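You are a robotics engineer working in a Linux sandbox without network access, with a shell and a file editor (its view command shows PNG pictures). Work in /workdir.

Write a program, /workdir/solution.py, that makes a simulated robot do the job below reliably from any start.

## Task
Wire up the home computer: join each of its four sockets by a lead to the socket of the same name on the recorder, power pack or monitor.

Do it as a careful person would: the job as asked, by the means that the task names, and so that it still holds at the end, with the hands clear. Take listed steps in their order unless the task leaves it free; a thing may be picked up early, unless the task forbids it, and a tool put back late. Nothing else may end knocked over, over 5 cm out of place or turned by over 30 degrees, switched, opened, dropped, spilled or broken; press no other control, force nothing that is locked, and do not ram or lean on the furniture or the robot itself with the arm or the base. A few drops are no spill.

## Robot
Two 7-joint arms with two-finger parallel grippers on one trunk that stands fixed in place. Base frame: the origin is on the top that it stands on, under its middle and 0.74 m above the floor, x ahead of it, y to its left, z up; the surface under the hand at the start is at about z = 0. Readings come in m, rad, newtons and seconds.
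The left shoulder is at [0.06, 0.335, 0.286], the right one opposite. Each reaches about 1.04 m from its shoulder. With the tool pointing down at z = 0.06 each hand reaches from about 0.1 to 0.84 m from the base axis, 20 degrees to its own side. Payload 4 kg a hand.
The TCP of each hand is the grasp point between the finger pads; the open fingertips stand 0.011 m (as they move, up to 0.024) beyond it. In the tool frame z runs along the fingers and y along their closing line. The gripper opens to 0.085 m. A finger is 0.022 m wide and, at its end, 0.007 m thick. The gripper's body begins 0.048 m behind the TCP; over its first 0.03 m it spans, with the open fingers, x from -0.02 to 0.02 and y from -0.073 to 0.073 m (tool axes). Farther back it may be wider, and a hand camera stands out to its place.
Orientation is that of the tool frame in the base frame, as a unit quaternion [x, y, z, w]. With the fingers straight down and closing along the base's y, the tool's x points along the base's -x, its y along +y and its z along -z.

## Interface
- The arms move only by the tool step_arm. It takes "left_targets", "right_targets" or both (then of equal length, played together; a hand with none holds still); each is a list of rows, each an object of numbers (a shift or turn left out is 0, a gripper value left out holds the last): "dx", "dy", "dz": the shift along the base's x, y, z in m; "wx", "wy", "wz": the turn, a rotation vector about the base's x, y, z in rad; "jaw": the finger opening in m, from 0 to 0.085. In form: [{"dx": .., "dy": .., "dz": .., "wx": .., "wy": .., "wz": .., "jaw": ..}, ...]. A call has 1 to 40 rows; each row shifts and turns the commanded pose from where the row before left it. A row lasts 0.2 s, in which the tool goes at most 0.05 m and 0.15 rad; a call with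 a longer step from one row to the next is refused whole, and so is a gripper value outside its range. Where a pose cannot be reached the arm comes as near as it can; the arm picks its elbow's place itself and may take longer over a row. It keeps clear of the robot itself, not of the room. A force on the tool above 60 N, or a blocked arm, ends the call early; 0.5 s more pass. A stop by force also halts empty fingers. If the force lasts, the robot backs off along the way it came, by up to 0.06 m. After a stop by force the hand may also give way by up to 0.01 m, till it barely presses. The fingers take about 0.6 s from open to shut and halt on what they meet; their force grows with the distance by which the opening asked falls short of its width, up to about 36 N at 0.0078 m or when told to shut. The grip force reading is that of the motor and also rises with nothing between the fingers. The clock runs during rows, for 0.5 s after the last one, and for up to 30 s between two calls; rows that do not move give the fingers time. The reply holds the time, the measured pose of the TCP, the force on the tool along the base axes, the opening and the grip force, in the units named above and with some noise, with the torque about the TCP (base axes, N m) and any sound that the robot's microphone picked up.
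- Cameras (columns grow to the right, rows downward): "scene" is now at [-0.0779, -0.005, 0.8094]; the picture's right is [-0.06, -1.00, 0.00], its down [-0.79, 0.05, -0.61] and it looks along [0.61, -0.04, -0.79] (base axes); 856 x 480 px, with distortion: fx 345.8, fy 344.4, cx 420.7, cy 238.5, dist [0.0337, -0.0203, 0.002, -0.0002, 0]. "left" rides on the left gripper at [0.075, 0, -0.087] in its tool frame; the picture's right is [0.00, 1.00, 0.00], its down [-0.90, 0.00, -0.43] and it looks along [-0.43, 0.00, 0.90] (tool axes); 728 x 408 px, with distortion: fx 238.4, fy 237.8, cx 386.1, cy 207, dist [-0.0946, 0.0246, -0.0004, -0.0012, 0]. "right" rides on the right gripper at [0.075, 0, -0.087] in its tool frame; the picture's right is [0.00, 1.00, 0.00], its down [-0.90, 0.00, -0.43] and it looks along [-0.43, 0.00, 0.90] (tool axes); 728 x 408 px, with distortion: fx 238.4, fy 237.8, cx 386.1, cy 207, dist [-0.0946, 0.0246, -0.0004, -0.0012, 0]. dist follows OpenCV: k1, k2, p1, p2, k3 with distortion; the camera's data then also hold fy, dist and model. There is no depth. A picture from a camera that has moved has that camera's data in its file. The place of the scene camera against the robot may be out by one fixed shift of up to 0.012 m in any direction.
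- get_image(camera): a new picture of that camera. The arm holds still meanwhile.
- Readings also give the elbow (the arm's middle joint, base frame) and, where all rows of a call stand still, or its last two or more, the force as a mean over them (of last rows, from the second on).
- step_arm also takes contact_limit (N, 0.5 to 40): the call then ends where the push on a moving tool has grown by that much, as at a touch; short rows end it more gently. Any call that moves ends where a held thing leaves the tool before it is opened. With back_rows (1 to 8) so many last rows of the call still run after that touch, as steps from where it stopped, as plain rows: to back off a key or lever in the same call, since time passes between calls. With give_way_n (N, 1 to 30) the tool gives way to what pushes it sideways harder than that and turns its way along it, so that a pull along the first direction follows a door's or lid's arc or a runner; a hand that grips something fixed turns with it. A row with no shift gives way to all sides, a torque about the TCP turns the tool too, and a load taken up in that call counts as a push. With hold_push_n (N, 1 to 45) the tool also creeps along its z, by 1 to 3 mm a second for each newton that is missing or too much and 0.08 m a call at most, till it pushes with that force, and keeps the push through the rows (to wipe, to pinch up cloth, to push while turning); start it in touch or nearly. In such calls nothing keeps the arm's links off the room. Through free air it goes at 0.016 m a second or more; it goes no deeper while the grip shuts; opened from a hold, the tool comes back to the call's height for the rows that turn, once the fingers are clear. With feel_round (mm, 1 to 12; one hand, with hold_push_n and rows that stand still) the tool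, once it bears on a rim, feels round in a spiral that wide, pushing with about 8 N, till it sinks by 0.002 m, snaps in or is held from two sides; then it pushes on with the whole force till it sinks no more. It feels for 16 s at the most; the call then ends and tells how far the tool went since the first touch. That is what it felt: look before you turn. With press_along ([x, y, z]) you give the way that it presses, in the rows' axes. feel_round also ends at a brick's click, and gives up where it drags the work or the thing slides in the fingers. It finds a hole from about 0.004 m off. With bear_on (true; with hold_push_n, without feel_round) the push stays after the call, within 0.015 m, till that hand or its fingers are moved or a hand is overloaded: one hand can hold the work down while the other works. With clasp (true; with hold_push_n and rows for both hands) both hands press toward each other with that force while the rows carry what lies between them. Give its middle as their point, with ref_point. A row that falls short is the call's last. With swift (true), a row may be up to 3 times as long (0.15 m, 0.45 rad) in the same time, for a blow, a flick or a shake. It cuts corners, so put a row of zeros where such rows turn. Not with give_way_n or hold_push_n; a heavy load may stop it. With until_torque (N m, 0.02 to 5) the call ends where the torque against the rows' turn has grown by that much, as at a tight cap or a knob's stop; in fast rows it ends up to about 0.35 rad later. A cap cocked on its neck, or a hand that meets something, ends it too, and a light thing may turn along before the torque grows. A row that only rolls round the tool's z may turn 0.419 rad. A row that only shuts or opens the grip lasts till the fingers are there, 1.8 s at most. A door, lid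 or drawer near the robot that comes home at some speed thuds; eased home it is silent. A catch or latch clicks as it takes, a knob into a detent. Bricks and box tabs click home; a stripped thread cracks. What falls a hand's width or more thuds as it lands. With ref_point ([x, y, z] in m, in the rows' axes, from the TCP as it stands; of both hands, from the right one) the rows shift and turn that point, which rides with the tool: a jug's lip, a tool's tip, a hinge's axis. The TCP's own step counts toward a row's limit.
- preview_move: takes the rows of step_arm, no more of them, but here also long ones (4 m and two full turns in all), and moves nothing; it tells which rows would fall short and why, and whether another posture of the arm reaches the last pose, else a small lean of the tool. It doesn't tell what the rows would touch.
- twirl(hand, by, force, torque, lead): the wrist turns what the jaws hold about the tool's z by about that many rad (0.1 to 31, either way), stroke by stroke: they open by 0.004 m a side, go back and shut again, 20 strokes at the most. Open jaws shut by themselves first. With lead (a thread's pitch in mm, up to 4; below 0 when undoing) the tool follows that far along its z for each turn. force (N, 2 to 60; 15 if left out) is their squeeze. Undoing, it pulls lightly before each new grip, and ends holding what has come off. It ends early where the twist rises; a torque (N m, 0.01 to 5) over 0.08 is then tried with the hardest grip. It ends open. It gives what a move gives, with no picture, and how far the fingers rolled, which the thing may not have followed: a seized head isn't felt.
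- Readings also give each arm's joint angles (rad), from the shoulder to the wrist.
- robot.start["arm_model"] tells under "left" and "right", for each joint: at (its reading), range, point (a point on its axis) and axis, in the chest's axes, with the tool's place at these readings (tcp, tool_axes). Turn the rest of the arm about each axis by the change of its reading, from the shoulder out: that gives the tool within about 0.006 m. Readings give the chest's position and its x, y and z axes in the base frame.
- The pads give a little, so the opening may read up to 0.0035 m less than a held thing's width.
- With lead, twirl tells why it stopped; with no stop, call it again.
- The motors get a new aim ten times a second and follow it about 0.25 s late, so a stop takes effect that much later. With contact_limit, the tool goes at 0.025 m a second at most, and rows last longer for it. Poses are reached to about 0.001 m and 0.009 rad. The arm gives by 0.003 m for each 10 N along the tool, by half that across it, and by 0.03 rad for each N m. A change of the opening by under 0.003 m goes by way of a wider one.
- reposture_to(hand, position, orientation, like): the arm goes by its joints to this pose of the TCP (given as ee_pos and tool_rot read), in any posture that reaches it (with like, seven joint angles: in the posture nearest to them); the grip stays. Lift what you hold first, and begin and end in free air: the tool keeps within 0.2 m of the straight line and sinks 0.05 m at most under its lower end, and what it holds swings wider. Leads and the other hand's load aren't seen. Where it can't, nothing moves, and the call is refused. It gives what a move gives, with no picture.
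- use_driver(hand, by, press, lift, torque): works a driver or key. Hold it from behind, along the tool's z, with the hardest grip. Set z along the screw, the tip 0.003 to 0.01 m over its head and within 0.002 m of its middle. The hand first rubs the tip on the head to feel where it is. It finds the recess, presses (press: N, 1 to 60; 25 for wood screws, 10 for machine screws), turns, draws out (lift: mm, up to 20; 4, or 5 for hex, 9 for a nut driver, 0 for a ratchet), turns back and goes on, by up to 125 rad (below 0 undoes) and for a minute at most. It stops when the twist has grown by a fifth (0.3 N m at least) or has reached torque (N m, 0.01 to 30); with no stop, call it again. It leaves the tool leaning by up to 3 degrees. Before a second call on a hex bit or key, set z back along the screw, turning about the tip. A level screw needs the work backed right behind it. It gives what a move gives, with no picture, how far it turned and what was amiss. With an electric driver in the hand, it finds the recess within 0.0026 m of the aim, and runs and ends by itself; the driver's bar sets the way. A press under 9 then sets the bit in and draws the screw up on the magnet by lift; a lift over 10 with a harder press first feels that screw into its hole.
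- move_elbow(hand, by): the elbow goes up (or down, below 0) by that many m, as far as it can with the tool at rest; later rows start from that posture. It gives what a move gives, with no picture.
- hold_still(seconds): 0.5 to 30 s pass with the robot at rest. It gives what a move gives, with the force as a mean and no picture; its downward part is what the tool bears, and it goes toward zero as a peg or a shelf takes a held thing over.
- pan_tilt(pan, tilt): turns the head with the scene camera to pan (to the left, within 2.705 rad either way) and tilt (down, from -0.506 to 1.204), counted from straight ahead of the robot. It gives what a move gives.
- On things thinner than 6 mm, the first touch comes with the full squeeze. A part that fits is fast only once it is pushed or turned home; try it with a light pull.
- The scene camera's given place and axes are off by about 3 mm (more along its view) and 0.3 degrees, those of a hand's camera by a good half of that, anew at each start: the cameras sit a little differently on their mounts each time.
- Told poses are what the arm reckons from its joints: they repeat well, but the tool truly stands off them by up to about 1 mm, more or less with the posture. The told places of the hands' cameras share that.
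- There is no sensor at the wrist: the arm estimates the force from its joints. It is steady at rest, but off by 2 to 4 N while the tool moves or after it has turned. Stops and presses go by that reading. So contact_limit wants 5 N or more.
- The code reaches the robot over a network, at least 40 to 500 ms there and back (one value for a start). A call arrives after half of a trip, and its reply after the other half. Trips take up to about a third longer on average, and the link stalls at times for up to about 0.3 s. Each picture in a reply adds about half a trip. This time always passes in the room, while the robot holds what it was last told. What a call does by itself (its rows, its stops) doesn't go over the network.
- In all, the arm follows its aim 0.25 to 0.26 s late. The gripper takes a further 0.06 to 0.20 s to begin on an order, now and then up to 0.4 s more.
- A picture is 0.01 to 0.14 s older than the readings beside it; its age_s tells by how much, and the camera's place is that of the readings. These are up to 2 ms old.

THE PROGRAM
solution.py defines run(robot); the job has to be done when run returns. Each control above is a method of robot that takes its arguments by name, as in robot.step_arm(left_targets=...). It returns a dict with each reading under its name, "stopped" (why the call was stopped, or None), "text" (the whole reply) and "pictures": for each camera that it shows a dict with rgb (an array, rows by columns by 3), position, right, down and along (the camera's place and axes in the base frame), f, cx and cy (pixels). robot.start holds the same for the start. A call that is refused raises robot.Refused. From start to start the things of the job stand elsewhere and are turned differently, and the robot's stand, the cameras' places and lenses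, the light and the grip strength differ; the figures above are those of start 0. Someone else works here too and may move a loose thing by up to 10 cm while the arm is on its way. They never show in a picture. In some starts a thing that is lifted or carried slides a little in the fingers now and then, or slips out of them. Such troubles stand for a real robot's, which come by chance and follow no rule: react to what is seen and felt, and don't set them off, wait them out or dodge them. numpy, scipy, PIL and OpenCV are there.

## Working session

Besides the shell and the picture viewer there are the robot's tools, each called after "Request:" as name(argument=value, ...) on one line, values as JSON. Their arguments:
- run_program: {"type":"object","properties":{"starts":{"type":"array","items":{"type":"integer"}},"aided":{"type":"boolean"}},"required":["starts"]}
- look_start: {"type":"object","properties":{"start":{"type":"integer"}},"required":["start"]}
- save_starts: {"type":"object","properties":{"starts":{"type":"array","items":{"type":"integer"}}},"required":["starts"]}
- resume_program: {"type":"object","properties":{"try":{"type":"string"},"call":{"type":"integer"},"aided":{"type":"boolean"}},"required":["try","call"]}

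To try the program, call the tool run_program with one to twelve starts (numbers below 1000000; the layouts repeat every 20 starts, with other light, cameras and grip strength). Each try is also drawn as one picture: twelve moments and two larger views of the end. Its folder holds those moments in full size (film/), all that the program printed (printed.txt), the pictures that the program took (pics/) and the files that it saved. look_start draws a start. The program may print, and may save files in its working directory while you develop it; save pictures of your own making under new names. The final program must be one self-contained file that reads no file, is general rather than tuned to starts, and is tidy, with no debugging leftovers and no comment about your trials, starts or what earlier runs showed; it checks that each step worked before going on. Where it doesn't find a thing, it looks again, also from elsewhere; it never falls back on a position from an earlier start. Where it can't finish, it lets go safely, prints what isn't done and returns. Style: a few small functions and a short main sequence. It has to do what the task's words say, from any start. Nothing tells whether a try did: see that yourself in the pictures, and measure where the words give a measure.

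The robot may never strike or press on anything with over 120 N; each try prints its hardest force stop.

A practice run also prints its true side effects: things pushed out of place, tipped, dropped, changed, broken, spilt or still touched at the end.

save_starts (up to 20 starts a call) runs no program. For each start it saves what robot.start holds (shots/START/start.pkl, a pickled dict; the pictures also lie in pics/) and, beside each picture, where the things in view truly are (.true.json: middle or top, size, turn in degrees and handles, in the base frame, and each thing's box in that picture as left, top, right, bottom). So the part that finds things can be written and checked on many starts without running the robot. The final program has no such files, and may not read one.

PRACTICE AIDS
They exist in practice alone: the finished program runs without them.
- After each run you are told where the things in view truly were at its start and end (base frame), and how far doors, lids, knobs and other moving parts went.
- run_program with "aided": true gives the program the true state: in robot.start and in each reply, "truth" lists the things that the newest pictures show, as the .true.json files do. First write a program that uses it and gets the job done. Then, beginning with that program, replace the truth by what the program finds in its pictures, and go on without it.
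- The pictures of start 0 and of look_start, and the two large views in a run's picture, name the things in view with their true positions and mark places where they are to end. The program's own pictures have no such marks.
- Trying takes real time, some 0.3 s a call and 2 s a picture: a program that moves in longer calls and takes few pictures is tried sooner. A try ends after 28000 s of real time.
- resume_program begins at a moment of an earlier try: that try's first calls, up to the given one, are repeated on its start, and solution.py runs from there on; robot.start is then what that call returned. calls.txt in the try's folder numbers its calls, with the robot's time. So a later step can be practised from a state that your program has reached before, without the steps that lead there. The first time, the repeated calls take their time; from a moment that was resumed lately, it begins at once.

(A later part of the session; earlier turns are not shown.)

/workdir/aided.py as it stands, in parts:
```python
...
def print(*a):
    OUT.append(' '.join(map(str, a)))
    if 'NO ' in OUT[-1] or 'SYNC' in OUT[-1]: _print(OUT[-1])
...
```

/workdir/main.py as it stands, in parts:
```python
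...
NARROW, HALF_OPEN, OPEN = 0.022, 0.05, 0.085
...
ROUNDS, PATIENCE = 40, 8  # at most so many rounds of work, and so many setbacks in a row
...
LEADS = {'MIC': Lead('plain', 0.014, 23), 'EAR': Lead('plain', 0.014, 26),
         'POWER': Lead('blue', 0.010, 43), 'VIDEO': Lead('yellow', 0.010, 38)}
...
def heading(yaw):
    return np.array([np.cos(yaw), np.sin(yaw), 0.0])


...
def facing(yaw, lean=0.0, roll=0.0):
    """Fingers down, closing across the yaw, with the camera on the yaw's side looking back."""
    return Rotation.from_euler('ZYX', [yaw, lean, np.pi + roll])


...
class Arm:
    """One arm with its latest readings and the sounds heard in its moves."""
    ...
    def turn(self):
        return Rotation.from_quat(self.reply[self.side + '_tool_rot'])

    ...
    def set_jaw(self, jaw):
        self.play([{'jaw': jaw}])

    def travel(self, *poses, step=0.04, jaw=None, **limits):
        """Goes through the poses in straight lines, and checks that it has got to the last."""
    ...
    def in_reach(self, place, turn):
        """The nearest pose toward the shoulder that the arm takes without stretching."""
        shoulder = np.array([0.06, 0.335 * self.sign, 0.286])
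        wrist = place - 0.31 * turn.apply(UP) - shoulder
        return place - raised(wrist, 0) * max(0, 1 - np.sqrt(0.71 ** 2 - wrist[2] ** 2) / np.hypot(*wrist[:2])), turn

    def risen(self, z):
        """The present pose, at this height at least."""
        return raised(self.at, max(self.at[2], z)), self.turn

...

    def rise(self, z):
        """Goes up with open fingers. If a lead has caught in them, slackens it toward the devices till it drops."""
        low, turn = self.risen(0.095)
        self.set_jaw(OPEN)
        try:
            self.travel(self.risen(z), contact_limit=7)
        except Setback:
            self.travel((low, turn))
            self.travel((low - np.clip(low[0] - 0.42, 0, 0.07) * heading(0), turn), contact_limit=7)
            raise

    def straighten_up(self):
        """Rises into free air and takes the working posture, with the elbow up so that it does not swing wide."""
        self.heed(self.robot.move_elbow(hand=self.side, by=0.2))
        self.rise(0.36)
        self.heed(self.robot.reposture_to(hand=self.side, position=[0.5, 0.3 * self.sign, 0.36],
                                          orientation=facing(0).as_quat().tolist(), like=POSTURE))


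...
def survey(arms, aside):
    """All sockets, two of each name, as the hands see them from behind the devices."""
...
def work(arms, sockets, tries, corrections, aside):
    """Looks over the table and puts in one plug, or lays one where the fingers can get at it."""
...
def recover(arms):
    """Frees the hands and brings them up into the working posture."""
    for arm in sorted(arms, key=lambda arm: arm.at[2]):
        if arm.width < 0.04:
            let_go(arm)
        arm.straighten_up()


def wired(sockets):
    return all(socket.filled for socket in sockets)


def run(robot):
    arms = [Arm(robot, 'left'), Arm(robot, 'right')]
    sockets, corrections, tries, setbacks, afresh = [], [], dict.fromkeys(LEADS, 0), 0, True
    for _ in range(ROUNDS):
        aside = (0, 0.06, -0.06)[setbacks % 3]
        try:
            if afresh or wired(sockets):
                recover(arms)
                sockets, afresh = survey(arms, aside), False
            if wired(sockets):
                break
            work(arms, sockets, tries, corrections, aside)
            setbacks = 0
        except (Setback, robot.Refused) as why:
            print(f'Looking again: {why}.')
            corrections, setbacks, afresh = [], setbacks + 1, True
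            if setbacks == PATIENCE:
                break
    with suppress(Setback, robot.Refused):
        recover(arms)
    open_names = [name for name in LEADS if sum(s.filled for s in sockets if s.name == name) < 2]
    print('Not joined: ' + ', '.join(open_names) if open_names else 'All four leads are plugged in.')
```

Request:
resume_program(try="019_start28", call=275, aided=true)

```text
start 28: the program ran to its end; ended at 738 s after 115 calls; force stops 0; side effects: none; picture: runs/022_start28/film.png
truly, at the start (base frame, m): white lead middle [0.666, -0.255, 0.004]; white plug middle [0.524, -0.157, 0.006], turned 99.0 degrees; white plug middle [0.561, -0.393, 0.006], turned 99.0 degrees; grey lead middle [0.681, -0.221, 0.003]; grey plug middle [0.568, -0.217, 0.006], turned 124.0 degrees; grey plug middle [0.64, -0.325, 0.006], turned 123.0 degrees; blue lead middle [0.729, 0.042, -0.004]; blue plug middle [0.605, -0.075, 0.006], turned 88.0 degrees; blue plug middle [0.655, 0.175, 0.006], turned 85.0 degrees; yellow lead middle [0.679, 0.115, 0.002]; yellow plug middle [0.59, -0.109, 0.006], turned 105.0 degrees; yellow plug middle [0.518, 0.28, 0.006], turned 102.0 degrees; data recorder middle [0.358, -0.349, 0.033], turned 91.0 degrees; power resistor middle [0.498, -0.565, 0.115], turned 98.0 degrees; fume fan plug middle [0.292, -0.582, 0.143], turned 90.0 degrees; power pack middle [0.345, 0.115, 0.031], turned 90.0 degrees
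truly, at the end (base frame, m): white lead middle [0.596, -0.261, 0.012]; white plug middle [0.469, -0.147, 0.032], turned 90.0 degrees; white plug middle [0.472, -0.374, 0.032], turned 92.0 degrees; grey lead middle [0.563, -0.26, 0.018]; grey plug middle [0.469, -0.207, 0.032], turned 90.0 degrees; grey plug middle [0.472, -0.314, 0.032], turned 91.0 degrees; blue lead middle [0.584, 0.033, 0.016]; blue plug middle [0.471, -0.057, 0.032], turned 90.0 degrees; blue plug middle [0.471, 0.115, 0.032], turned 90.0 degrees; yellow lead middle [0.604, 0.125, 0.011]; yellow plug middle [0.471, 0.003, 0.032], turned 91.0 degrees; yellow plug middle [0.476, 0.286, 0.032], turned 87.0 degrees; data recorder middle [0.346, -0.348, 0.033], turned 92.0 degrees; home computer middle [0.344, -0.102, 0.032], turned 90.0 degrees; test monitor middle [0.35, 0.293, 0.095], turned 87.0 degrees; fume fan plug middle [0.292, -0.582, 0.143], turned 90.0 degrees
All four leads are plugged in.
```

```bash
cd /workdir && grep -E "^##|SETB|lay_aside|grip/" runs/022_start28/out.txt | cut -c1-260
```

```text
## survey [Socket(EAR [ 0.449 -0.143] 0.0 open), Socket(MIC [ 0.448 -0.203] 0.0 F), Socket(VIDEO [0.448 0.007] 0.0 open), Socket(EAR [ 0.453 -0.373] 0.0 F), Socket(VIDEO [0.459 0.286] 0.0 F), Socket(MIC [ 0.45  -0.312] 0.0 F), Socket(POWER [ 0.453 -0.057] 0.0 
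## loose_plugs [Plug(VIDEO [ 0.542 -0.137] yaw=20 fit=0.85 crowd=0.210 clear=False), Plug(EAR [ 0.5175 -0.1545] yaw=10 fit=0.81 crowd=0.148 clear=False pale=0.422)]
## next_job [Plug(VIDEO [ 0.542 -0.137] yaw=20 fit=0.85 crowd=0.210 clear=False), Socket(VIDEO [0.448 0.007] 0.0 open)]
## inspect Socket(VIDEO [0.45  0.004] 0.5 open)
## hover Plug(VIDEO [ 0.539 -0.137] yaw=20 fit=0.95 crowd=0.179 clear=False)
## roomiest_hold 0.021
 27 r grip/travel            t=575.9 at=[ 0.5601 -0.129   0.0749] cmd=[ 16.9   7.4 -10.9] short=[-0.4 -0.5  1.1] F=[0.3, -1.8, -0.1] w=0.0221 ['hardest press of base, trunk or arm so far: 105 N']   E [ 0.343 -0.24   0.584]
 28 r grip/travel            t=578.1 at=[ 0.559  -0.1297  0.0262] cmd=[ -0.4  -0.5 -48.9] short=[ 0.7  0.2 -0.2] F=[1.8, 0.4, 0.3] w=0.0221 ['hardest press of base, trunk or arm so far: 105 N']   E [ 0.363 -0.232  0.56 ]
 29 r grip/set_jaw           t=579.1 at=[ 0.5595 -0.1297  0.0264] cmd=[0 0 0] short=[-0.5  0.  -0.2] F=[1.6, -1.0, -0.9] w=0.0115 ['hardest press of base, trunk or arm so far: 105 N']   E [ 0.363 -0.232  0.56 ]
## grip True
## free_spot [ 0.54  -0.095  0.006]
 30 r lay_aside/travel       t=581.6 at=[ 0.5606 -0.0874  0.0269] cmd=[ 1.2 42.2  0.6] short=[ 0.1 -0.1  0.1] F=[1.1, -1.1, 1.2] w=0.0115 ['hardest press of base, trunk or arm so far: 105 N']   E [ 0.364 -0.209  0.55 ]
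 33 r lay_aside/travel       t=586.8 at=[ 0.5598 -0.1298  0.0862] cmd=[ -1.  -42.   41.3] short=[-0.3  0.1  0.2] F=[2.0, 0.1, -1.5] w=0.0216 ['hardest press of base, trunk or arm so far: 105 N']   E [ 0.338 -0.241  0.589]
## loose_plugs [Plug(EAR [ 0.522  -0.1565] yaw=10 fit=0.91 crowd=0.001 clear=True pale=0.263), Plug(VIDEO [ 0.5365 -0.0915] yaw=0 fit=0.84 crowd=0.040 clear=False)]
## next_job [Plug(EAR [ 0.522  -0.1565] yaw=10 fit=0.91 crowd=0.001 clear=True pale=0.263), Socket(EAR [ 0.449 -0.143] 0.0 open)]
## inspect Socket(EAR [ 0.45  -0.145] 0.0 open)
## hover Plug(EAR [ 0.521  -0.1545] yaw=8 fit=0.96 crowd=0.000 clear=True pale=0.357)
 45 r grip/travel            t=612.0 at=[ 0.5226 -0.1546  0.076 ] cmd=[-1.2  2.3 -9.9] short=[-0.6  0.2  0. ] F=[0.0, -0.7, 1.0] w=0.0223 ['hardest press of base, trunk or arm so far: 105 N']   E [ 0.32  -0.247  0.606]
 46 r grip/travel            t=614.2 at=[ 0.521  -0.1547  0.0261] cmd=[ -0.6   0.2 -50. ] short=[ 1.   0.3 -0.1] F=[-1.7, -1.1, 1.0] w=0.0223 ['hardest press of base, trunk or arm so far: 105 N']   E [ 0.343 -0.235  0.583]
 47 r grip/set_jaw           t=615.2 at=[ 0.5218 -0.1545  0.0266] cmd=[0 0 0] short=[-0.8 -0.2 -0.5] F=[-0.6, -0.3, -0.4] w=0.0115 ['hardest press of base, trunk or arm so far: 105 N']   E [ 0.343 -0.235  0.583]
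## grip True
## held_sideways 0.001849999999999958
## push_home Socket(EAR [ 0.45  -0.145] 0.0 open)
## inspect Socket(EAR [ 0.45  -0.145] 0.0 F)
## loose_plugs [Plug(VIDEO [ 0.536  -0.0915] yaw=0 fit=0.86 crowd=0.037 clear=False)]
## next_job [Plug(VIDEO [ 0.536  -0.0915] yaw=0 fit=0.86 crowd=0.037 clear=False), Socket(VIDEO [0.45  0.004] 0.5 open)]
## inspect Socket(VIDEO [0.45  0.004] 0.5 open)
## hover Plug(VIDEO [ 0.538  -0.0925] yaw=4 fit=0.94 crowd=0.001 clear=True)
 75 r grip/travel            t=653.1 at=[ 0.5387 -0.0921  0.0761] cmd=[  1.4  -0.6 -10.5] short=[ 0.3 -0.3 -0.1] F=[0.3, 1.0, 3.6] w=0.0223 ['hardest press of base, trunk or arm so far: 105 N']   E [ 0.327 -0.207  0.587]
 76 r grip/travel            t=655.3 at=[ 0.539  -0.0922  0.0257] cmd=[  0.3  -0.3 -50.1] short=[-0.  -0.2  0.3] F=[0.0, 0.4, 2.8] w=0.0223 ['hardest press of base, trunk or arm so far: 105 N']   E [ 0.348 -0.196  0.562]
 77 r grip/set_jaw           t=656.5 at=[ 0.5391 -0.0922  0.0258] cmd=[0 0 0] short=[-0.1  0.  -0.1] F=[0.9, 0.0, 1.0] w=0.0115 ['hardest press of base, trunk or arm so far: 105 N']   E [ 0.348 -0.196  0.562]
## grip True
## held_sideways 0.001799999999999958
## push_home Socket(VIDEO [0.45  0.004] 0.5 open)
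## inspect Socket(VIDEO [0.45  0.004] 0.5 F)
## survey [Socket(MIC [ 0.449 -0.206] 0.0 F), Socket(EAR [ 0.448 -0.142] 0.0 F), Socket(EAR [ 0.453 -0.373] 0.0 F), Socket(VIDEO [0.447 0.007] 0.0 F), Socket(VIDEO [0.459 0.286] 0.0 F), Socket(MIC [ 0.449 -0.313] 0.0 F), Socket(POWER [0.453 0.115] 0.0 F), Sock
```

View /workdir/runs/022_start28/film.png

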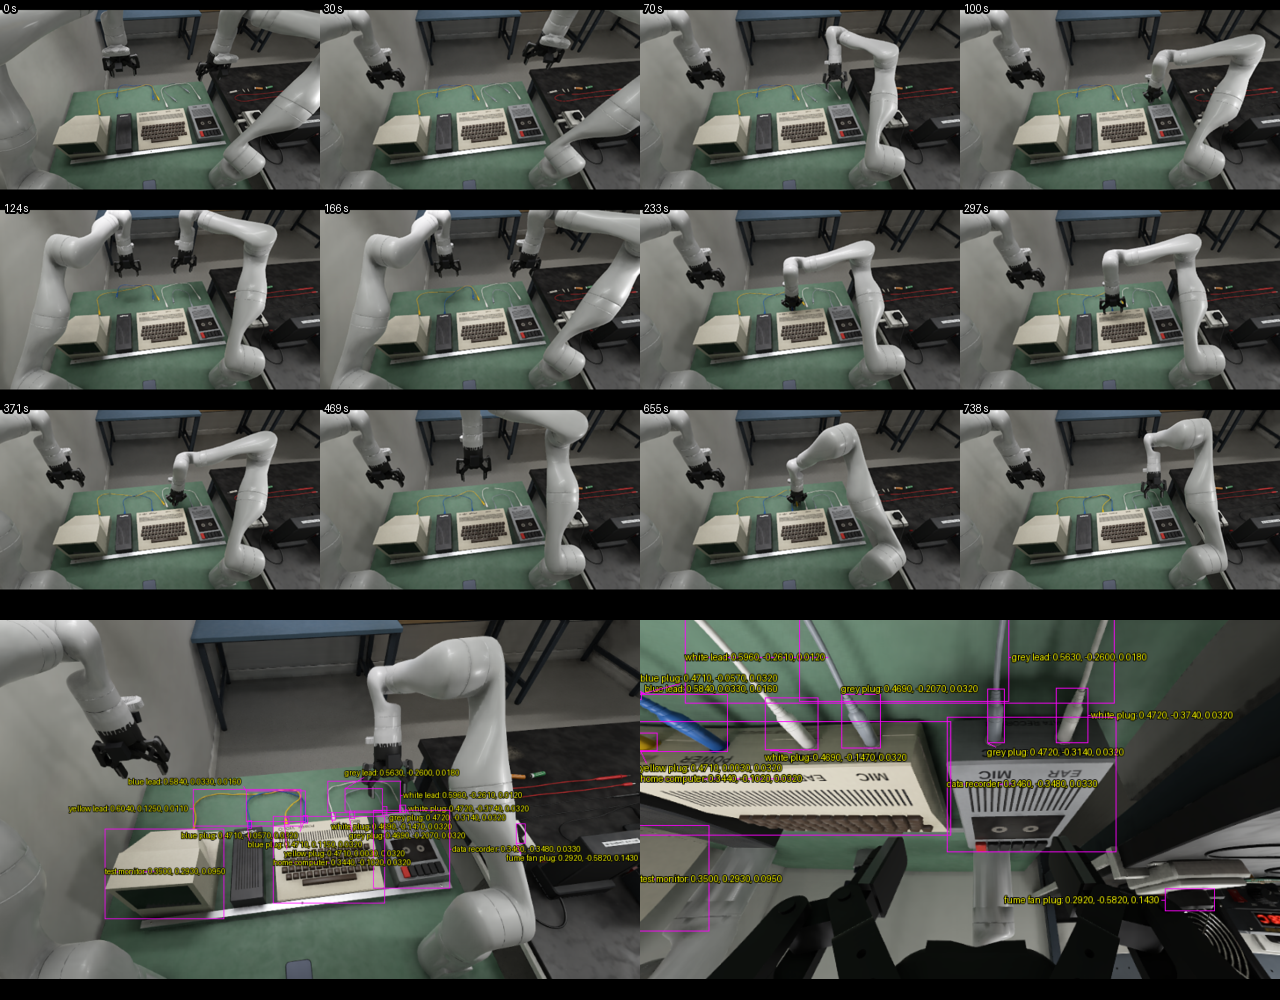

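```bash
cd /workdir && tail -14 runs/022_start28/out.txt | cut -c1-220; tail -8 runs/022_start28/calls.txt
```

```text
103 picture left survey 
104 l survey/travel          t=711.9 at=[0.5289 0.0553 0.1406] cmd=[ -11.4 -195.     0.7] short=[-0.7 -0.2 -0.6] F=[-0.4, -0.1, 0.3] w=0.0851 ['hardest press of base, trunk or arm so far: 105 N']   E [0.423 0.189 0.446]
105 picture left survey 
106 l park/travel            t=716.2 at=[0.5    0.33   0.2798] cmd=[-28.9 274.7 139.4] short=[0.  0.  0.2] F=[-0.2, -2.0, -0.9] w=0.0851 ['hardest press of base, trunk or arm so far: 105 N']   E [0.201 0.335 0.682]
107 r survey/travel          t=719.0 at=[ 0.5398 -0.1194  0.1399] cmd=[  40.7  180.  -219.6] short=[ 0.2 -0.5  0.2] F=[-0.1, -0.3, 2.5] w=0.0851 ['hardest press of base, trunk or arm so far: 105 N']   E [ 0.425 -0.224  0
108 picture right survey 
109 r survey/travel          t=723.8 at=[ 0.5398 -0.3004  0.1403] cmd=[   0.2 -180.6    0.1] short=[ 0.2  0.4 -0.3] F=[1.9, 1.3, 1.9] w=0.0851 ['hardest press of base, trunk or arm so far: 105 N']   E [ 0.42  -0.32   0.5
110 picture right survey 
## survey [Socket(MIC [ 0.449 -0.206] 0.0 F), Socket(EAR [ 0.448 -0.142] 0.0 F), Socket(EAR [ 0.453 -0.373] 0.0 F), Socket(VIDEO [0.447 0.007] 0.0 F), Socket(VIDEO [0.459 0.286] 0.0 F), Socket(MIC [ 0.449 -0.313] 0.0 F),
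111 r recover/straighten_up  t=727.0 at=[ 0.5398 -0.3003  0.1403] cmd=[0 0 0] short=[ 0.  -0.1  0. ] F=[1.0, 1.7, 2.4] w=0.0851 ['right hand out of reach, approached as far as the arm can: row 1', 'hardest press of base,
112 r rise/set_jaw           t=727.9 at=[ 0.5398 -0.3003  0.1403] cmd=[0 0 0] short=[0. 0. 0.] F=[0.7, 1.7, 2.3] w=0.0851 ['hardest press of base, trunk or arm so far: 105 N']   E [ 0.42  -0.32   0.503]
113 r rise/travel            t=732.4 at=[ 0.5402 -0.3003  0.2388] cmd=[  0.    0.  219.7] short=[ -0.4   0.  121.2] F=[1.0, -1.6, -1.5] w=0.0851 ['right hand out of reach, approached as far as the arm can: row 3 (row 3: 
114 r rise/travel            t=733.8 at=[ 0.5401 -0.3003  0.14  ] cmd=[ -0.4   0.  -98.5] short=[-0.3  0.   0.3] F=[-0.4, -0.4, -0.8] w=0.0851 ['hardest press of base, trunk or arm so far: 105 N']   E [ 0.421 -0.32   0.5
115 r rise/travel            t=737.5 at=[ 0.4699 -0.3007  0.1403] cmd=[-70.3   0.    0.3] short=[-0.1  0.4  0. ] F=[3.0, -1.5, -1.0] w=0.0851 ['hardest press of base, trunk or arm so far: 105 N']   E [ 0.378 -0.318  0.56
383 719.1 s get_image
384 723.8 s step_arm
385 723.9 s get_image
386 727.0 s move_elbow
387 727.9 s step_arm
388 732.4 s step_arm
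389 733.8 s step_arm
390 737.5 s step_arm
```

```bash
cd /workdir && grep -E "^11[1-5] " runs/022_start28/out.txt | cut -c1-900; grep -E "straighten|rise/" runs/021_start28/out.txt | cut -c1-400 | head -20
```

```text
111 r recover/straighten_up  t=727.0 at=[ 0.5398 -0.3003  0.1403] cmd=[0 0 0] short=[ 0.  -0.1  0. ] F=[1.0, 1.7, 2.4] w=0.0851 ['right hand out of reach, approached as far as the arm can: row 1', 'hardest press of base, trunk or arm so far: 105 N']  [0.042, 1.028, 0.0, 0.894, -0.026, 1.82, -0.044] E [ 0.42  -0.32   0.503]
112 r rise/set_jaw           t=727.9 at=[ 0.5398 -0.3003  0.1403] cmd=[0 0 0] short=[0. 0. 0.] F=[0.7, 1.7, 2.3] w=0.0851 ['hardest press of base, trunk or arm so far: 105 N']   E [ 0.42  -0.32   0.503]
113 r rise/travel            t=732.4 at=[ 0.5402 -0.3003  0.2388] cmd=[  0.    0.  219.7] short=[ -0.4   0.  121.2] F=[1.0, -1.6, -1.5] w=0.0851 ['right hand out of reach, approached as far as the arm can: row 3 (row 3: joint 6 at its end (1 is at the shoulder); short by 0.011 m and 0.017 rad)', 'hardest press of base, trunk or arm so far: 105 N']   E [ 0.401 -0.321  0.532]
114 r rise/travel            t=733.8 at=[ 0.5401 -0.3003  0.14  ] cmd=[ -0.4   0.  -98.5] short=[-0.3  0.   0.3] F=[-0.4, -0.4, -0.8] w=0.0851 ['hardest press of base, trunk or arm so far: 105 N']   E [ 0.421 -0.32   0.502]
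115 r rise/travel            t=737.5 at=[ 0.4699 -0.3007  0.1403] cmd=[-70.3   0.    0.3] short=[-0.1  0.4  0. ] F=[3.0, -1.5, -1.0] w=0.0851 ['hardest press of base, trunk or arm so far: 105 N']   E [ 0.378 -0.318  0.561]grep: runs/021_start28/out.txt: No such file or directory
```

```bash
cd /workdir && cp main.py main_v5.py && python3 - <<'E'
s=open('main.py').read()
old=s[s.index('    def rise(self, z):'):s.index('    def straighten_up(self):')]
new='''    def rise(self, z):
        """Goes up with open fingers. If a lead has caught in them, slackens it toward the devices till it drops."""
        low, high, upright = self.risen(0.095)[0], self.risen(z)[0], facing(self.turn.as_euler('ZYX')[0])
        self.set_jaw(OPEN)
        try:
            self.travel(self.in_reach(high, upright), contact_limit=7)
        except Setback:
            self.travel((low, upright))
            self.travel((low - np.clip(low[0] - 0.42, 0, 0.07) * heading(0), upright), contact_limit=7)
            raise

'''
s=s.replace(old,new)
old=s[s.index('def run(robot):'):]
new='''def run(robot):
    arms = [Arm(robot, 'left'), Arm(robot, 'right')]
    sockets, corrections, tries, setbacks, afresh = [], [], dict.fromkeys(LEADS, 0), 0, True
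    for _ in range(ROUNDS):
        aside = (0, 0.06, -0.06)[setbacks % 3]
        try:
            if afresh or wired(sockets):
                recover(arms)
                sockets, afresh = survey(arms, aside), False
            if wired(sockets):
                recover(arms)
                print('All four leads are plugged in.')
                return
            work(arms, sockets, tries, corrections, aside)
            setbacks = 0
        except (Setback, robot.Refused) as why:
            print(f'Looking again: {why}.')
            corrections, setbacks, afresh = [], setbacks + 1, True
            if setbacks == PATIENCE:
                break
    with suppress(Setback, robot.Refused):
        recover(arms)
    unjoined = [name for name in LEADS if sum(s.filled for s in sockets if s.name == name) < 2]
    print('Not joined: ' + ', '.join(unjoined) if unjoined else 'The last check is not done.')
'''
s=s.replace(old,new)
open('main.py','w').write(s)
E
python3 -c "
import main as m, numpy as np
from scipy.spatial.transform import Rotation as R
for r in [R.from_quat([-0.001,1,0,0]), R.from_quat([0.001,1,0.001,0.001]), m.facing(0,0.6), m.facing(0.3,0.2,0.3), m.facing(-1.8,0,-0.3)]:
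    u=m.facing(r.as_euler('ZYX')[0]); print(np.round((u*r.inv()).as_rotvec(),3))
"; cat main.py shim.py > solution.py
```

```text
[ 0.  0. -0.]
[-0.002  0.002 -0.   ]
[ 0.  -0.6  0. ]
[-0.227 -0.278  0.03 ]
[-0.068 -0.292  0.   ]
```

Request:
run_program(starts=[48,30,32,34,35,36,37,38,39], aided=true)

```text
start 48: the program ran to its end; ended at 536 s after 303 calls; force stops 0; side effects: none; picture: runs/023_start48/film.png
truly, at the start (base frame, m): white lead middle [0.666, -0.255, 0.004]; white plug middle [0.524, -0.157, 0.006], turned 99.0 degrees; white plug middle [0.561, -0.393, 0.006], turned 99.0 degrees; grey lead middle [0.681, -0.221, 0.003]; grey plug middle [0.568, -0.217, 0.006], turned 124.0 degrees; grey plug middle [0.64, -0.325, 0.006], turned 123.0 degrees; blue lead middle [0.729, 0.042, -0.004]; blue plug middle [0.605, -0.075, 0.006], turned 88.0 degrees; blue plug middle [0.655, 0.175, 0.006], turned 85.0 degrees; yellow lead middle [0.679, 0.115, 0.002]; yellow plug middle [0.59, -0.109, 0.006], turned 105.0 degrees; yellow plug middle [0.518, 0.28, 0.006], turned 102.0 degrees; power pack middle [0.345, 0.115, 0.031], turned 90.0 degrees; test monitor middle [0.35, 0.293, 0.095], turned 87.0 degrees; home computer middle [0.345, -0.102, 0.032], turned 90.0 degrees; data recorder middle [0.358, -0.349, 0.033], turned 91.0 degrees
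truly, at the end (base frame, m): white lead middle [0.595, -0.264, 0.012]; white plug middle [0.469, -0.147, 0.032], turned 90.0 degrees; white plug middle [0.471, -0.379, 0.032], turned 91.0 degrees; grey lead middle [0.562, -0.263, 0.019]; grey plug middle [0.469, -0.207, 0.032], turned 90.0 degrees; grey plug middle [0.47, -0.319, 0.032], turned 91.0 degrees; blue lead middle [0.584, 0.033, 0.016]; blue plug middle [0.471, -0.058, 0.032], turned 90.0 degrees; blue plug middle [0.471, 0.115, 0.032], turned 90.0 degrees; yellow lead middle [0.605, 0.124, 0.011]; yellow plug middle [0.471, 0.002, 0.032], turned 90.0 degrees; yellow plug middle [0.476, 0.286, 0.032], turned 87.0 degrees; test monitor middle [0.35, 0.293, 0.095], turned 87.0 degrees; power resistor middle [0.498, -0.565, 0.115], turned 98.0 degrees; data recorder middle [0.346, -0.352, 0.033], turned 91.0 degrees; fume fan plug middle [0.292, -0.582, 0.143], turned 90.0 degrees
All four leads are plugged in.

start 30: the program ran to its end; ended at 425 s after 276 calls; force stops 0; side effects: none; picture: runs/023_start30/film.png
truly, at the start (base frame, m): white lead middle [0.64, -0.21, 0.002]; white plug middle [0.482, -0.139, 0.006], turned 110.0 degrees; white plug middle [0.563, -0.365, 0.006], turned 110.0 degrees; grey lead middle [0.558, -0.231, 0.003]; grey plug middle [0.452, -0.193, 0.006], turned 105.0 degrees; grey plug middle [0.486, -0.318, 0.006], turned 105.0 degrees; blue lead middle [0.622, 0.135, 0.002]; blue plug middle [0.544, -0.005, 0.006], turned 100.0 degrees; blue plug middle [0.502, 0.241, 0.006], turned 100.0 degrees; yellow lead middle [0.654, 0.119, -0.002]; yellow plug middle [0.482, -0.046, 0.006], turned 78.0 degrees; yellow plug middle [0.565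, 0.339, 0.006], turned 78.0 degrees; power resistor middle [0.448, -0.515, 0.115], turned 98.0 degrees; data recorder middle [0.297, -0.305, 0.033], turned 93.0 degrees; power pack middle [0.324, 0.161, 0.031], turned 87.0 degrees; test monitor middle [0.299, 0.317, 0.095], turned 89.0 degrees
truly, at the end (base frame, m): white lead middle [0.546, -0.216, 0.012]; white plug middle [0.419, -0.097, 0.032], turned 90.0 degrees; white plug middle [0.422, -0.333, 0.032], turned 92.0 degrees; grey lead middle [0.512, -0.214, 0.019]; grey plug middle [0.419, -0.157, 0.032], turned 90.0 degrees; grey plug middle [0.42, -0.273, 0.032], turned 92.0 degrees; blue lead middle [0.546, 0.064, 0.014]; blue plug middle [0.421, -0.008, 0.032], turned 90.0 degrees; blue plug middle [0.449, 0.154, 0.032], turned 87.0 degrees; yellow lead middle [0.576, 0.166, 0.011]; yellow plug middle [0.421, 0.053, 0.032], turned 90.0 degrees; yellow plug middle [0.426, 0.315, 0.032], turned 89.0 degrees; power resistor middle [0.448, -0.515, 0.115], turned 98.0 degrees; test monitor middle [0.299, 0.317, 0.095], turned 89.0 degrees; fuse middle [0.45, -0.585, 0.113], turned -175.0 degrees; data recorder middle [0.296, -0.306, 0.033], turned 92.0 degrees
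All four leads are plugged in.

start 32: the program ran to its end; ended at 477 s after 290 calls; force stops 0; side effects: none; picture: runs/023_start32/film.png
truly, at the start (base frame, m): white lead middle [0.616, -0.236, 0.002]; white plug middle [0.485, -0.123, 0.006], turned 93.0 degrees; white plug middle [0.497, -0.362, 0.006], turned 93.0 degrees; grey lead middle [0.666, -0.169, 0.004]; grey plug middle [0.585, -0.092, 0.006], turned 82.0 degrees; grey plug middle [0.566, -0.22, 0.006], turned 82.0 degrees; blue lead middle [0.573, 0.175, 0.002]; blue plug middle [0.485, 0.041, 0.006], turned 95.0 degrees; blue plug middle [0.461, 0.29, 0.006], turned 95.0 degrees; yellow lead middle [0.632, 0.165, 0.002]; yellow plug middle [0.5, -0.034, 0.006], turned 91.0 degrees; yellow plug middle [0.495, 0.361, 0.006], turned 91.0 degrees; power resistor middle [0.448, -0.515, 0.115], turned 98.0 degrees; data recorder middle [0.301, -0.297, 0.033], turned 91.0 degrees; test monitor middle [0.3, 0.318, 0.095], turned 87.0 degrees; power pack middle [0.295, 0.165, 0.031], turned 90.0 degrees
truly, at the end (base frame, m): white lead middle [0.546, -0.21, 0.012]; white plug middle [0.42, -0.093, 0.032], turned 90.0 degrees; white plug middle [0.422, -0.324, 0.032], turned 92.0 degrees; grey lead middle [0.512, -0.211, 0.016]; grey plug middle [0.421, -0.153, 0.032], turned 91.0 degrees; grey plug middle [0.42, -0.264, 0.032], turned 92.0 degrees; blue lead middle [0.532, 0.082, 0.014]; blue plug middle [0.422, -0.003, 0.032], turned 90.0 degrees; blue plug middle [0.421, 0.165, 0.032], turned 90.0 degrees; yellow lead middle [0.58, 0.17, 0.01]; yellow plug middle [0.421, 0.057, 0.032], turned 90.0 degrees; yellow plug middle [0.427, 0.312, 0.032], turned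 87.0 degrees; power resistor middle [0.448, -0.515, 0.115], turned 98.0 degrees; test monitor middle [0.3, 0.318, 0.095], turned 87.0 degrees; fuse middle [0.45, -0.585, 0.113], turned -175.0 degrees; data recorder middle [0.296, -0.298, 0.033], turned 92.0 degrees
All four leads are plugged in.

start 34: the program ran to its end; ended at 444 s after 284 calls; force stops 0; side effects: none; picture: runs/023_start34/film.png
truly, at the start (base frame, m): white lead middle [0.629, -0.279, 0.002]; white plug middle [0.516, -0.147, 0.006], turned 85.0 degrees; white plug middle [0.493, -0.386, 0.006], turned 84.0 degrees; grey lead middle [0.571, -0.258, 0.003]; grey plug middle [0.469, -0.209, 0.006], turned 100.0 degrees; grey plug middle [0.491, -0.338, 0.006], turned 100.0 degrees; blue lead middle [0.581, 0.088, 0.002]; blue plug middle [0.46, -0.018, 0.006], turned 80.0 degrees; blue plug middle [0.503, 0.228, 0.006], turned 80.0 degrees; yellow lead middle [0.652, 0.098, 0.0]; yellow plug middle [0.501, -0.087, 0.006], turned 85.0 degrees; yellow plug middle [0.535, 0.306, 0.006], turned 85.0 degrees; data recorder middle [0.313, -0.31, 0.033], turned 92.0 degrees; power pack middle [0.302, 0.155, 0.031], turned 88.0 degrees; power resistor middle [0.448, -0.515, 0.115], turned 98.0 degrees; test monitor middle [0.306, 0.319, 0.095], turned 87.0 degrees
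truly, at the end (base frame, m): white lead middle [0.546, -0.216, 0.012]; white plug middle [0.42, -0.097, 0.032], turned 90.0 degrees; white plug middle [0.424, -0.337, 0.032], turned 93.0 degrees; grey lead middle [0.512, -0.215, 0.019]; grey plug middle [0.42, -0.157, 0.032], turned 90.0 degrees; grey plug middle [0.421, -0.277, 0.032], turned 93.0 degrees; blue lead middle [0.538, 0.069, 0.014]; blue plug middle [0.422, -0.007, 0.031], turned 90.0 degrees; blue plug middle [0.429, 0.15, 0.032], turned 88.0 degrees; yellow lead middle [0.58, 0.164, 0.01]; yellow plug middle [0.421, 0.053, 0.032], turned 90.0 degrees; yellow plug middle [0.433, 0.313, 0.032], turned 87.0 degrees; power resistor middle [0.448, -0.515, 0.115], turned 98.0 degrees; test monitor middle [0.306, 0.319, 0.095], turned 87.0 degrees; fuse middle [0.45, -0.585, 0.113], turned -175.0 degrees; data recorder middle [0.298, -0.313, 0.033], turned 93.0 degrees
All four leads are plugged in.

start 35: the program ran to its end; ended at 459 s after 281 calls; force stops 0; side effects: none; picture: runs/023_start35/film.png
truly, at the start (base frame, m): white lead middle [0.588, -0.226, 0.002]; white plug middle [0.468, -0.1, 0.006], turned 87.0 degrees; white plug middle [0.457, -0.34, 0.006], turned 87.0 degrees; grey lead middle [0.573, -0.189, 0.003]; grey plug middle [0.464, -0.16, 0.006], turned 111.0 degrees; grey plug middle [0.51, -0.282, 0.006], turned 111.0 degrees; blue lead middle [0.602, 0.104, 0.002]; blue plug middle [0.481, -0.001, 0.006], turned 80.0 degrees; blue plug middle [0.524, 0.245, 0.006], turned 80.0 degrees; yellow lead middle [0.645, 0.122, 0.001]; yellow plug middle [0.482, -0.053, 0.006], turned 81.0 degrees; yellow plug middle [0.543, 0.338, 0.006], turned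 81.0 degrees; power resistor middle [0.448, -0.515, 0.115], turned 98.0 degrees; data recorder middle [0.295, -0.297, 0.033], turned 90.0 degrees; fuse middle [0.45, -0.585, 0.113], turned -175.0 degrees; power pack middle [0.303, 0.165, 0.031], turned 92.0 degrees
truly, at the end (base frame, m): white lead middle [0.544, -0.215, 0.012]; white plug middle [0.419, -0.097, 0.032], turned 90.0 degrees; white plug middle [0.419, -0.328, 0.032], turned 90.0 degrees; grey lead middle [0.511, -0.212, 0.019]; grey plug middle [0.419, -0.157, 0.032], turned 90.0 degrees; grey plug middle [0.419, -0.268, 0.032], turned 90.0 degrees; blue lead middle [0.535, 0.082, 0.014]; blue plug middle [0.421, -0.007, 0.032], turned 90.0 degrees; blue plug middle [0.428, 0.169, 0.032], turned 92.0 degrees; yellow lead middle [0.581, 0.164, 0.01]; yellow plug middle [0.421, 0.053, 0.032], turned 90.0 degrees; yellow plug middle [0.436, 0.32, 0.032], turned 86.0 degrees; power resistor middle [0.448, -0.515, 0.115], turned 98.0 degrees; test monitor middle [0.309, 0.328, 0.095], turned 86.0 degrees; fuse middle [0.45, -0.585, 0.113], turned -175.0 degrees; data recorder middle [0.294, -0.298, 0.033], turned 90.0 degrees
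All four leads are plugged in.

start 36: the program ran to its end; ended at 476 s after 275 calls; force stops 0; side effects: none; picture: runs/023_start36/film.png
truly, at the start (base frame, m): white lead middle [0.629, -0.237, 0.002]; white plug middle [0.487, -0.138, 0.006], turned 99.0 degrees; white plug middle [0.524, -0.375, 0.006], turned 99.0 degrees; grey lead middle [0.601, -0.225, 0.003]; grey plug middle [0.491, -0.201, 0.006], turned 112.0 degrees; grey plug middle [0.541, -0.321, 0.006], turned 112.0 degrees; blue lead middle [0.616, 0.121, 0.002]; blue plug middle [0.511, -0.001, 0.006], turned 88.0 degrees; blue plug middle [0.52, 0.249, 0.006], turned 88.0 degrees; yellow lead middle [0.622, 0.148, 0.002]; yellow plug middle [0.497, -0.055, 0.006], turned 93.0 degrees; yellow plug middle [0.479, 0.339, 0.006], turned 93.0 degrees; power resistor middle [0.448, -0.515, 0.115], turned 98.0 degrees; data recorder middle [0.295, -0.297, 0.033], turned 90.0 degrees; power pack middle [0.295, 0.165, 0.031], turned 90.0 degrees; home computer middle [0.304, -0.057, 0.032], turned 94.0 degrees
truly, at the end (base frame, m): white lead middle [0.549, -0.213, 0.012]; white plug middle [0.429, -0.096, 0.032], turned 93.0 degrees; white plug middle [0.419, -0.328, 0.032], turned 90.0 degrees; grey lead middle [0.517, -0.212, 0.019]; grey plug middle [0.431, -0.156, 0.032], turned 93.0 degrees; grey plug middle [0.419, -0.268, 0.032], turned 90.0 degrees; blue lead middle [0.534, 0.083, 0.014]; blue plug middle [0.426, -0.007, 0.032], turned 92.0 degrees; blue plug middle [0.421, 0.165, 0.032], turned 90.0 degrees; yellow lead middle [0.582, 0.182, 0.01]; yellow plug middle [0.423, 0.053, 0.032], turned 92.0 degrees; yellow plug middle [0.433, 0.336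, 0.032], turned 89.0 degrees; power resistor middle [0.448, -0.515, 0.115], turned 98.0 degrees; test monitor middle [0.306, 0.336, 0.095], turned 90.0 degrees; fuse middle [0.45, -0.585, 0.113], turned -175.0 degrees; data recorder middle [0.294, -0.298, 0.033], turned 90.0 degrees
All four leads are plugged in.

start 37: the program ran to its end; ended at 495 s after 270 calls; force stops 0; side effects: none; picture: runs/023_start37/film.png
truly, at the start (base frame, m): white lead middle [0.631, -0.249, 0.002]; white plug middle [0.516, -0.119, 0.006], turned 85.0 degrees; white plug middle [0.496, -0.358, 0.006], turned 85.0 degrees; grey lead middle [0.595, -0.28, 0.003]; grey plug middle [0.541, -0.181, 0.006], turned 64.0 degrees; grey plug middle [0.483, -0.297, 0.006], turned 64.0 degrees; blue lead middle [0.614, 0.14, 0.002]; blue plug middle [0.514, 0.014, 0.006], turned 90.0 degrees; blue plug middle [0.513, 0.264, 0.006], turned 90.0 degrees; yellow lead middle [0.614, 0.169, 0.002]; yellow plug middle [0.484, -0.031, 0.006], turned 91.0 degrees; yellow plug middle [0.475, 0.364, 0.006], turned 91.0 degrees; power resistor middle [0.448, -0.515, 0.115], turned 98.0 degrees; data recorder middle [0.295, -0.297, 0.033], turned 90.0 degrees; power pack middle [0.305, 0.164, 0.031], turned 92.0 degrees; test monitor middle [0.306, 0.327, 0.095], turned 87.0 degrees
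truly, at the end (base frame, m): white lead middle [0.55, -0.215, 0.012]; white plug middle [0.432, -0.093, 0.032], turned 91.0 degrees; white plug middle [0.419, -0.328, 0.032], turned 90.0 degrees; grey lead middle [0.519, -0.212, 0.018]; grey plug middle [0.434, -0.153, 0.032], turned 91.0 degrees; grey plug middle [0.421, -0.268, 0.032], turned 90.0 degrees; blue lead middle [0.543, 0.086, 0.014]; blue plug middle [0.433, -0.003, 0.032], turned 91.0 degrees; blue plug middle [0.431, 0.168, 0.032], turned 92.0 degrees; yellow lead middle [0.585, 0.183, 0.011]; yellow plug middle [0.432, 0.057, 0.032], turned 90.0 degrees; yellow plug middle [0.433, 0.32, 0.032], turned 87.0 degrees; power resistor middle [0.448, -0.515, 0.115], turned 98.0 degrees; test monitor middle [0.306, 0.327, 0.095], turned 87.0 degrees; fuse middle [0.45, -0.585, 0.113], turned -175.0 degrees; data recorder middle [0.294, -0.298, 0.033], turned 90.0 degrees
All four leads are plugged in.

start 38: the program ran to its end; ended at 455 s after 278 calls; force stops 0; side effects: none; picture: runs/023_start38/film.png
truly, at the start (base frame, m): white lead middle [0.578, -0.326, 0.002]; white plug middle [0.453, -0.206, 0.006], turned 90.0 degrees; white plug middle [0.452, -0.446, 0.006], turned 90.0 degrees; grey lead middle [0.548, -0.342, 0.003]; grey plug middle [0.48, -0.253, 0.006], turned 73.0 degrees; grey plug middle [0.441, -0.377, 0.006], turned 73.0 degrees; blue lead middle [0.531, 0.059, 0.002]; blue plug middle [0.443, -0.075, 0.006], turned 96.0 degrees; blue plug middle [0.418, 0.174, 0.006], turned 96.0 degrees; yellow lead middle [0.612, 0.003, -0.004]; yellow plug middle [0.426, -0.146, 0.006], turned 73.0 degrees; yellow plug middle [0.542, 0.231, 0.006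], turned 74.0 degrees; power resistor middle [0.398, -0.615, 0.115], turned 98.0 degrees; data recorder middle [0.258, -0.389, 0.033], turned 93.0 degrees; fuse middle [0.4, -0.685, 0.113], turned -175.0 degrees; fume fan plug middle [0.192, -0.632, 0.143], turned 90.0 degrees
truly, at the end (base frame, m): white lead middle [0.498, -0.306, 0.012]; white plug middle [0.369, -0.197, 0.032], turned 90.0 degrees; white plug middle [0.374, -0.414, 0.032], turned 92.0 degrees; grey lead middle [0.463, -0.303, 0.018]; grey plug middle [0.369, -0.257, 0.032], turned 90.0 degrees; grey plug middle [0.372, -0.354, 0.032], turned 92.0 degrees; blue lead middle [0.488, -0.02, 0.014]; blue plug middle [0.371, -0.107, 0.032], turned 90.0 degrees; blue plug middle [0.387, 0.071, 0.032], turned 93.0 degrees; yellow lead middle [0.528, 0.068, 0.011]; yellow plug middle [0.371, -0.047, 0.032], turned 90.0 degrees; yellow plug middle [0.381, 0.217, 0.032], turned 90.0 degrees; test monitor middle [0.254, 0.217, 0.095], turned 90.0 degrees; power resistor middle [0.398, -0.615, 0.115], turned 98.0 degrees; data recorder middle [0.247, -0.389, 0.033], turned 92.0 degrees; home computer middle [0.244, -0.152, 0.032], turned 90.0 degrees
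All four leads are plugged in.

start 39: the program ran to its end; ended at 419 s after 277 calls; force stops 0; side effects: none; picture: runs/023_start39/film.png
truly, at the start (base frame, m): white lead middle [0.595, -0.259, 0.002]; white plug middle [0.49, -0.121, 0.006], turned 81.0 degrees; white plug middle [0.453, -0.358, 0.006], turned 81.0 degrees; grey lead middle [0.574, -0.271, 0.003]; grey plug middle [0.503, -0.184, 0.006], turned 74.0 degrees; grey plug middle [0.468, -0.309, 0.006], turned 74.0 degrees; blue lead middle [0.6, 0.118, 0.002]; blue plug middle [0.517, -0.02, 0.006], turned 98.0 degrees; blue plug middle [0.484, 0.228, 0.006], turned 98.0 degrees; yellow lead middle [0.657, 0.123, -0.009]; yellow plug middle [0.542, -0.084, 0.006], turned 96.0 degrees; yellow plug middle [0.503, 0.307, 0.006], turned 94.0 degrees; power resistor middle [0.448, -0.515, 0.115], turned 98.0 degrees; data recorder middle [0.295, -0.297, 0.033], turned 90.0 degrees; power pack middle [0.32, 0.173, 0.031], turned 89.0 degrees; home computer middle [0.307, -0.045, 0.032], turned 89.0 degrees
truly, at the end (base frame, m): white lead middle [0.544, -0.211, 0.012]; white plug middle [0.42, -0.091, 0.032], turned 91.0 degrees; white plug middle [0.419, -0.327, 0.032], turned 90.0 degrees; grey lead middle [0.512, -0.209, 0.018]; grey plug middle [0.421, -0.151, 0.032], turned 90.0 degrees; grey plug middle [0.419, -0.268, 0.032], turned 90.0 degrees; blue lead middle [0.544, 0.08, 0.014]; blue plug middle [0.422, -0.001, 0.032], turned 90.0 degrees; blue plug middle [0.445, 0.17, 0.032], turned 89.0 degrees; yellow lead middle [0.58, 0.177, 0.01]; yellow plug middle [0.421, 0.059, 0.032], turned 89.0 degrees; yellow plug middle [0.43, 0.327, 0.032],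 turned 90.0 degrees; power resistor middle [0.448, -0.515, 0.115], turned 98.0 degrees; test monitor middle [0.303, 0.326, 0.095], turned 90.0 degrees; fuse middle [0.45, -0.585, 0.113], turned -175.0 degrees; data recorder middle [0.294, -0.297, 0.033], turned 90.0 degrees
All four leads are plugged in.
```

```bash
cd /workdir && for d in runs/023_*; do echo "$d setb=$(grep -c SETB $d/out.txt) aside=$(grep -c '## free_spot' $d/out.txt) pop=$(grep -c 'pop' $d/out.txt) snap=$(grep -c 'snap' $d/out.txt)"; cat $d/printed.txt | head -5; grep -oE "'[^']*(leant|hardest|reach|slid|left the|thud|held)[^']*'" $d/out.txt | sed -E 's/[0-9.]+/N/g' | sort | uniq -c; tail -5 $d/out.txt | grep straighten_up | cut -c1-90; done; python3 - <<'E'
import re,glob,numpy as np
for d in sorted(glob.glob('/workdir/runs/023_*')):
    F=[];E=[]
    for l in open(d+'/out.txt'):
        m=re.search(r'F=\[([^\]]*)\]',l)
        if m: F.append((np.linalg.norm([float(x) for x in m.group(1).split(',')]),l[:30]))
        m=re.search(r' E \[([^\]]*)\]',l)
        if m and l[4]=='r': E.append([float(x) for x in m.group(1).split()])
    E=np.array(E); i=E[:,1].argmin()
    print(d[-8:], max(F), 'elbow min y', E[i])
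E
```

```text
runs/023_start30 setb=0 aside=0 pop=0 snap=8
All four leads are plugged in.
      3 'left hand out of reach, approached as far as the arm can: row N'
      3 'right hand out of reach, approached as far as the arm can: row N'
272 r recover/straighten_up  t=418.8 at=[ 0.4998 -0.2996  0.3596] cmd=[0 0 0] short=[40.1 
273 l recover/straighten_up  t=419.6 at=[0.4995 0.3306 0.2795] cmd=[0 0 0] short=[ 0.   0.
276 l recover/straighten_up  t=425.3 at=[0.5    0.2999 0.3597] cmd=[0 0 0] short=[-0.8 30.
runs/023_start32 setb=0 aside=1 pop=0 snap=8
All four leads are plugged in.
      3 'left hand out of reach, approached as far as the arm can: row N'
      3 'right hand out of reach, approached as far as the arm can: row N'
286 r recover/straighten_up  t=469.9 at=[ 0.4999 -0.3005  0.3603] cmd=[0 0 0] short=[39.5 
287 l recover/straighten_up  t=470.9 at=[0.4998 0.3298 0.2799] cmd=[0 0 0] short=[ 0.  -0.
290 l recover/straighten_up  t=476.7 at=[0.5003 0.2996 0.3603] cmd=[0 0 0] short=[-0.2 30.
runs/023_start34 setb=0 aside=0 pop=0 snap=8
All four leads are plugged in.
      3 'left hand out of reach, approached as far as the arm can: row N'
      3 'right hand out of reach, approached as far as the arm can: row N'
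280 r recover/straighten_up  t=437.0 at=[ 0.5    -0.3     0.3603] cmd=[0 0 0] short=[39.6 
281 l recover/straighten_up  t=438.1 at=[0.5006 0.3297 0.2804] cmd=[0 0 0] short=[ 0.   0.
284 l recover/straighten_up  t=443.9 at=[0.5    0.3    0.3604] cmd=[0 0 0] short=[ 0.8 29.
runs/023_start35 setb=0 aside=0 pop=0 snap=8
All four leads are plugged in.
      3 'left hand out of reach, approached as far as the arm can: row N'
      3 'right hand out of reach, approached as far as the arm can: row N'
277 r recover/straighten_up  t=452.1 at=[ 0.4996 -0.2996  0.3605] cmd=[0 0 0] short=[40.1 
278 l recover/straighten_up  t=453.1 at=[0.5002 0.3306 0.2795] cmd=[0 0 0] short=[ 0.   0.
281 l recover/straighten_up  t=459.1 at=[0.5004 0.2994 0.3593] cmd=[0 0 0] short=[ 0.1 31.
runs/023_start36 setb=0 aside=0 pop=0 snap=8
All four leads are plugged in.
      3 'left hand out of reach, approached as far as the arm can: row N'
      3 'right hand out of reach, approached as far as the arm can: row N'
271 r recover/straighten_up  t=469.0 at=[ 0.4998 -0.3005  0.3599] cmd=[0 0 0] short=[39.9 
272 l recover/straighten_up  t=470.1 at=[0.4995 0.3296 0.2793] cmd=[0 0 0] short=[ 0.   0.
275 l recover/straighten_up  t=476.4 at=[0.5    0.2998 0.3598] cmd=[0 0 0] short=[-0.1 29.
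runs/023_start37 setb=0 aside=0 pop=0 snap=8
All four leads are plugged in.
      3 'left hand out of reach, approached as far as the arm can: row N'
      3 'right hand out of reach, approached as far as the arm can: row N'
266 r recover/straighten_up  t=487.0 at=[ 0.4994 -0.2999  0.3604] cmd=[0 0 0] short=[40.5 
267 l recover/straighten_up  t=488.1 at=[0.5004 0.3301 0.28  ] cmd=[0 0 0] short=[ 0.   0.
270 l recover/straighten_up  t=494.6 at=[0.4996 0.3    0.3597] cmd=[0 0 0] short=[ 0.6 29.
runs/023_start38 setb=0 aside=0 pop=0 snap=8
All four leads are plugged in.
      3 'left hand out of reach, approached as far as the arm can: row N'
      3 'right hand out of reach, approached as far as the arm can: row N'
274 r recover/straighten_up  t=447.4 at=[ 0.4997 -0.2999  0.3602] cmd=[0 0 0] short=[39.6 
275 l recover/straighten_up  t=448.4 at=[0.5007 0.3293 0.2794] cmd=[0 0 0] short=[0. 0. 0.
278 l recover/straighten_up  t=455.1 at=[0.4997 0.2993 0.3604] cmd=[0 0 0] short=[ 1.1 29.
runs/023_start39 setb=0 aside=0 pop=0 snap=8
All four leads are plugged in.
      3 'left hand out of reach, approached as far as the arm can: row N'
      3 'right hand out of reach, approached as far as the arm can: row N'
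273 r recover/straighten_up  t=412.5 at=[ 0.4995 -0.3     0.3608] cmd=[0 0 0] short=[41.  
274 l recover/straighten_up  t=413.4 at=[0.5002 0.3296 0.28  ] cmd=[0 0 0] short=[ 0.   0.
277 l recover/straighten_up  t=419.1 at=[0.4997 0.2998 0.3601] cmd=[0 0 0] short=[ 0.8 29.
runs/023_start48 setb=0 aside=1 pop=0 snap=8
All four leads are plugged in.
      3 'left hand out of reach, approached as far as the arm can: row N'
      3 'right hand out of reach, approached as far as the arm can: row N'
299 r recover/straighten_up  t=528.8 at=[ 0.4995 -0.3001  0.3604] cmd=[0 0 0] short=[40.8 
300 l recover/straighten_up  t=529.8 at=[0.5    0.3301 0.2801] cmd=[0 0 0] short=[ 0.   0.
303 l recover/straighten_up  t=536.1 at=[0.5003 0.2998 0.36  ] cmd=[0 0 0] short=[-0.6 30.
_start30 (np.float64(16.287725439729147), '186 r push_home/shift        t') elbow min y [ 0.179 -0.374  0.687]
_start32 (np.float64(14.809118812407442), '204 r push_home/shift        t') elbow min y [ 0.333 -0.361  0.605]
_start34 (np.float64(14.839811319555245), '134 l push_home/shift        t') elbow min y [ 0.213 -0.371  0.676]
_start35 (np.float64(17.076884961842424), '193 r push_home/shift        t') elbow min y [ 0.28  -0.342  0.644]
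_start36 (np.float64(15.439559579210801), '243 l push_home/shift        t') elbow min y [ 0.209 -0.365  0.678]
_start37 (np.float64(16.783622970026467), '238 l push_home/shift        t') elbow min y [ 0.185 -0.37   0.686]
_start38 (np.float64(16.410667262485095), '246 r push_home/shift        t') elbow min y [ 0.311 -0.41   0.614]
_start39 (np.float64(19.1820228338932), '100 r push_home/shift        t') elbow min y [ 0.318 -0.348  0.618]
_start48 (np.float64(18.298907071188705), '241 r push_home/shift        t') elbow min y [ 0.361 -0.384  0.575]
```

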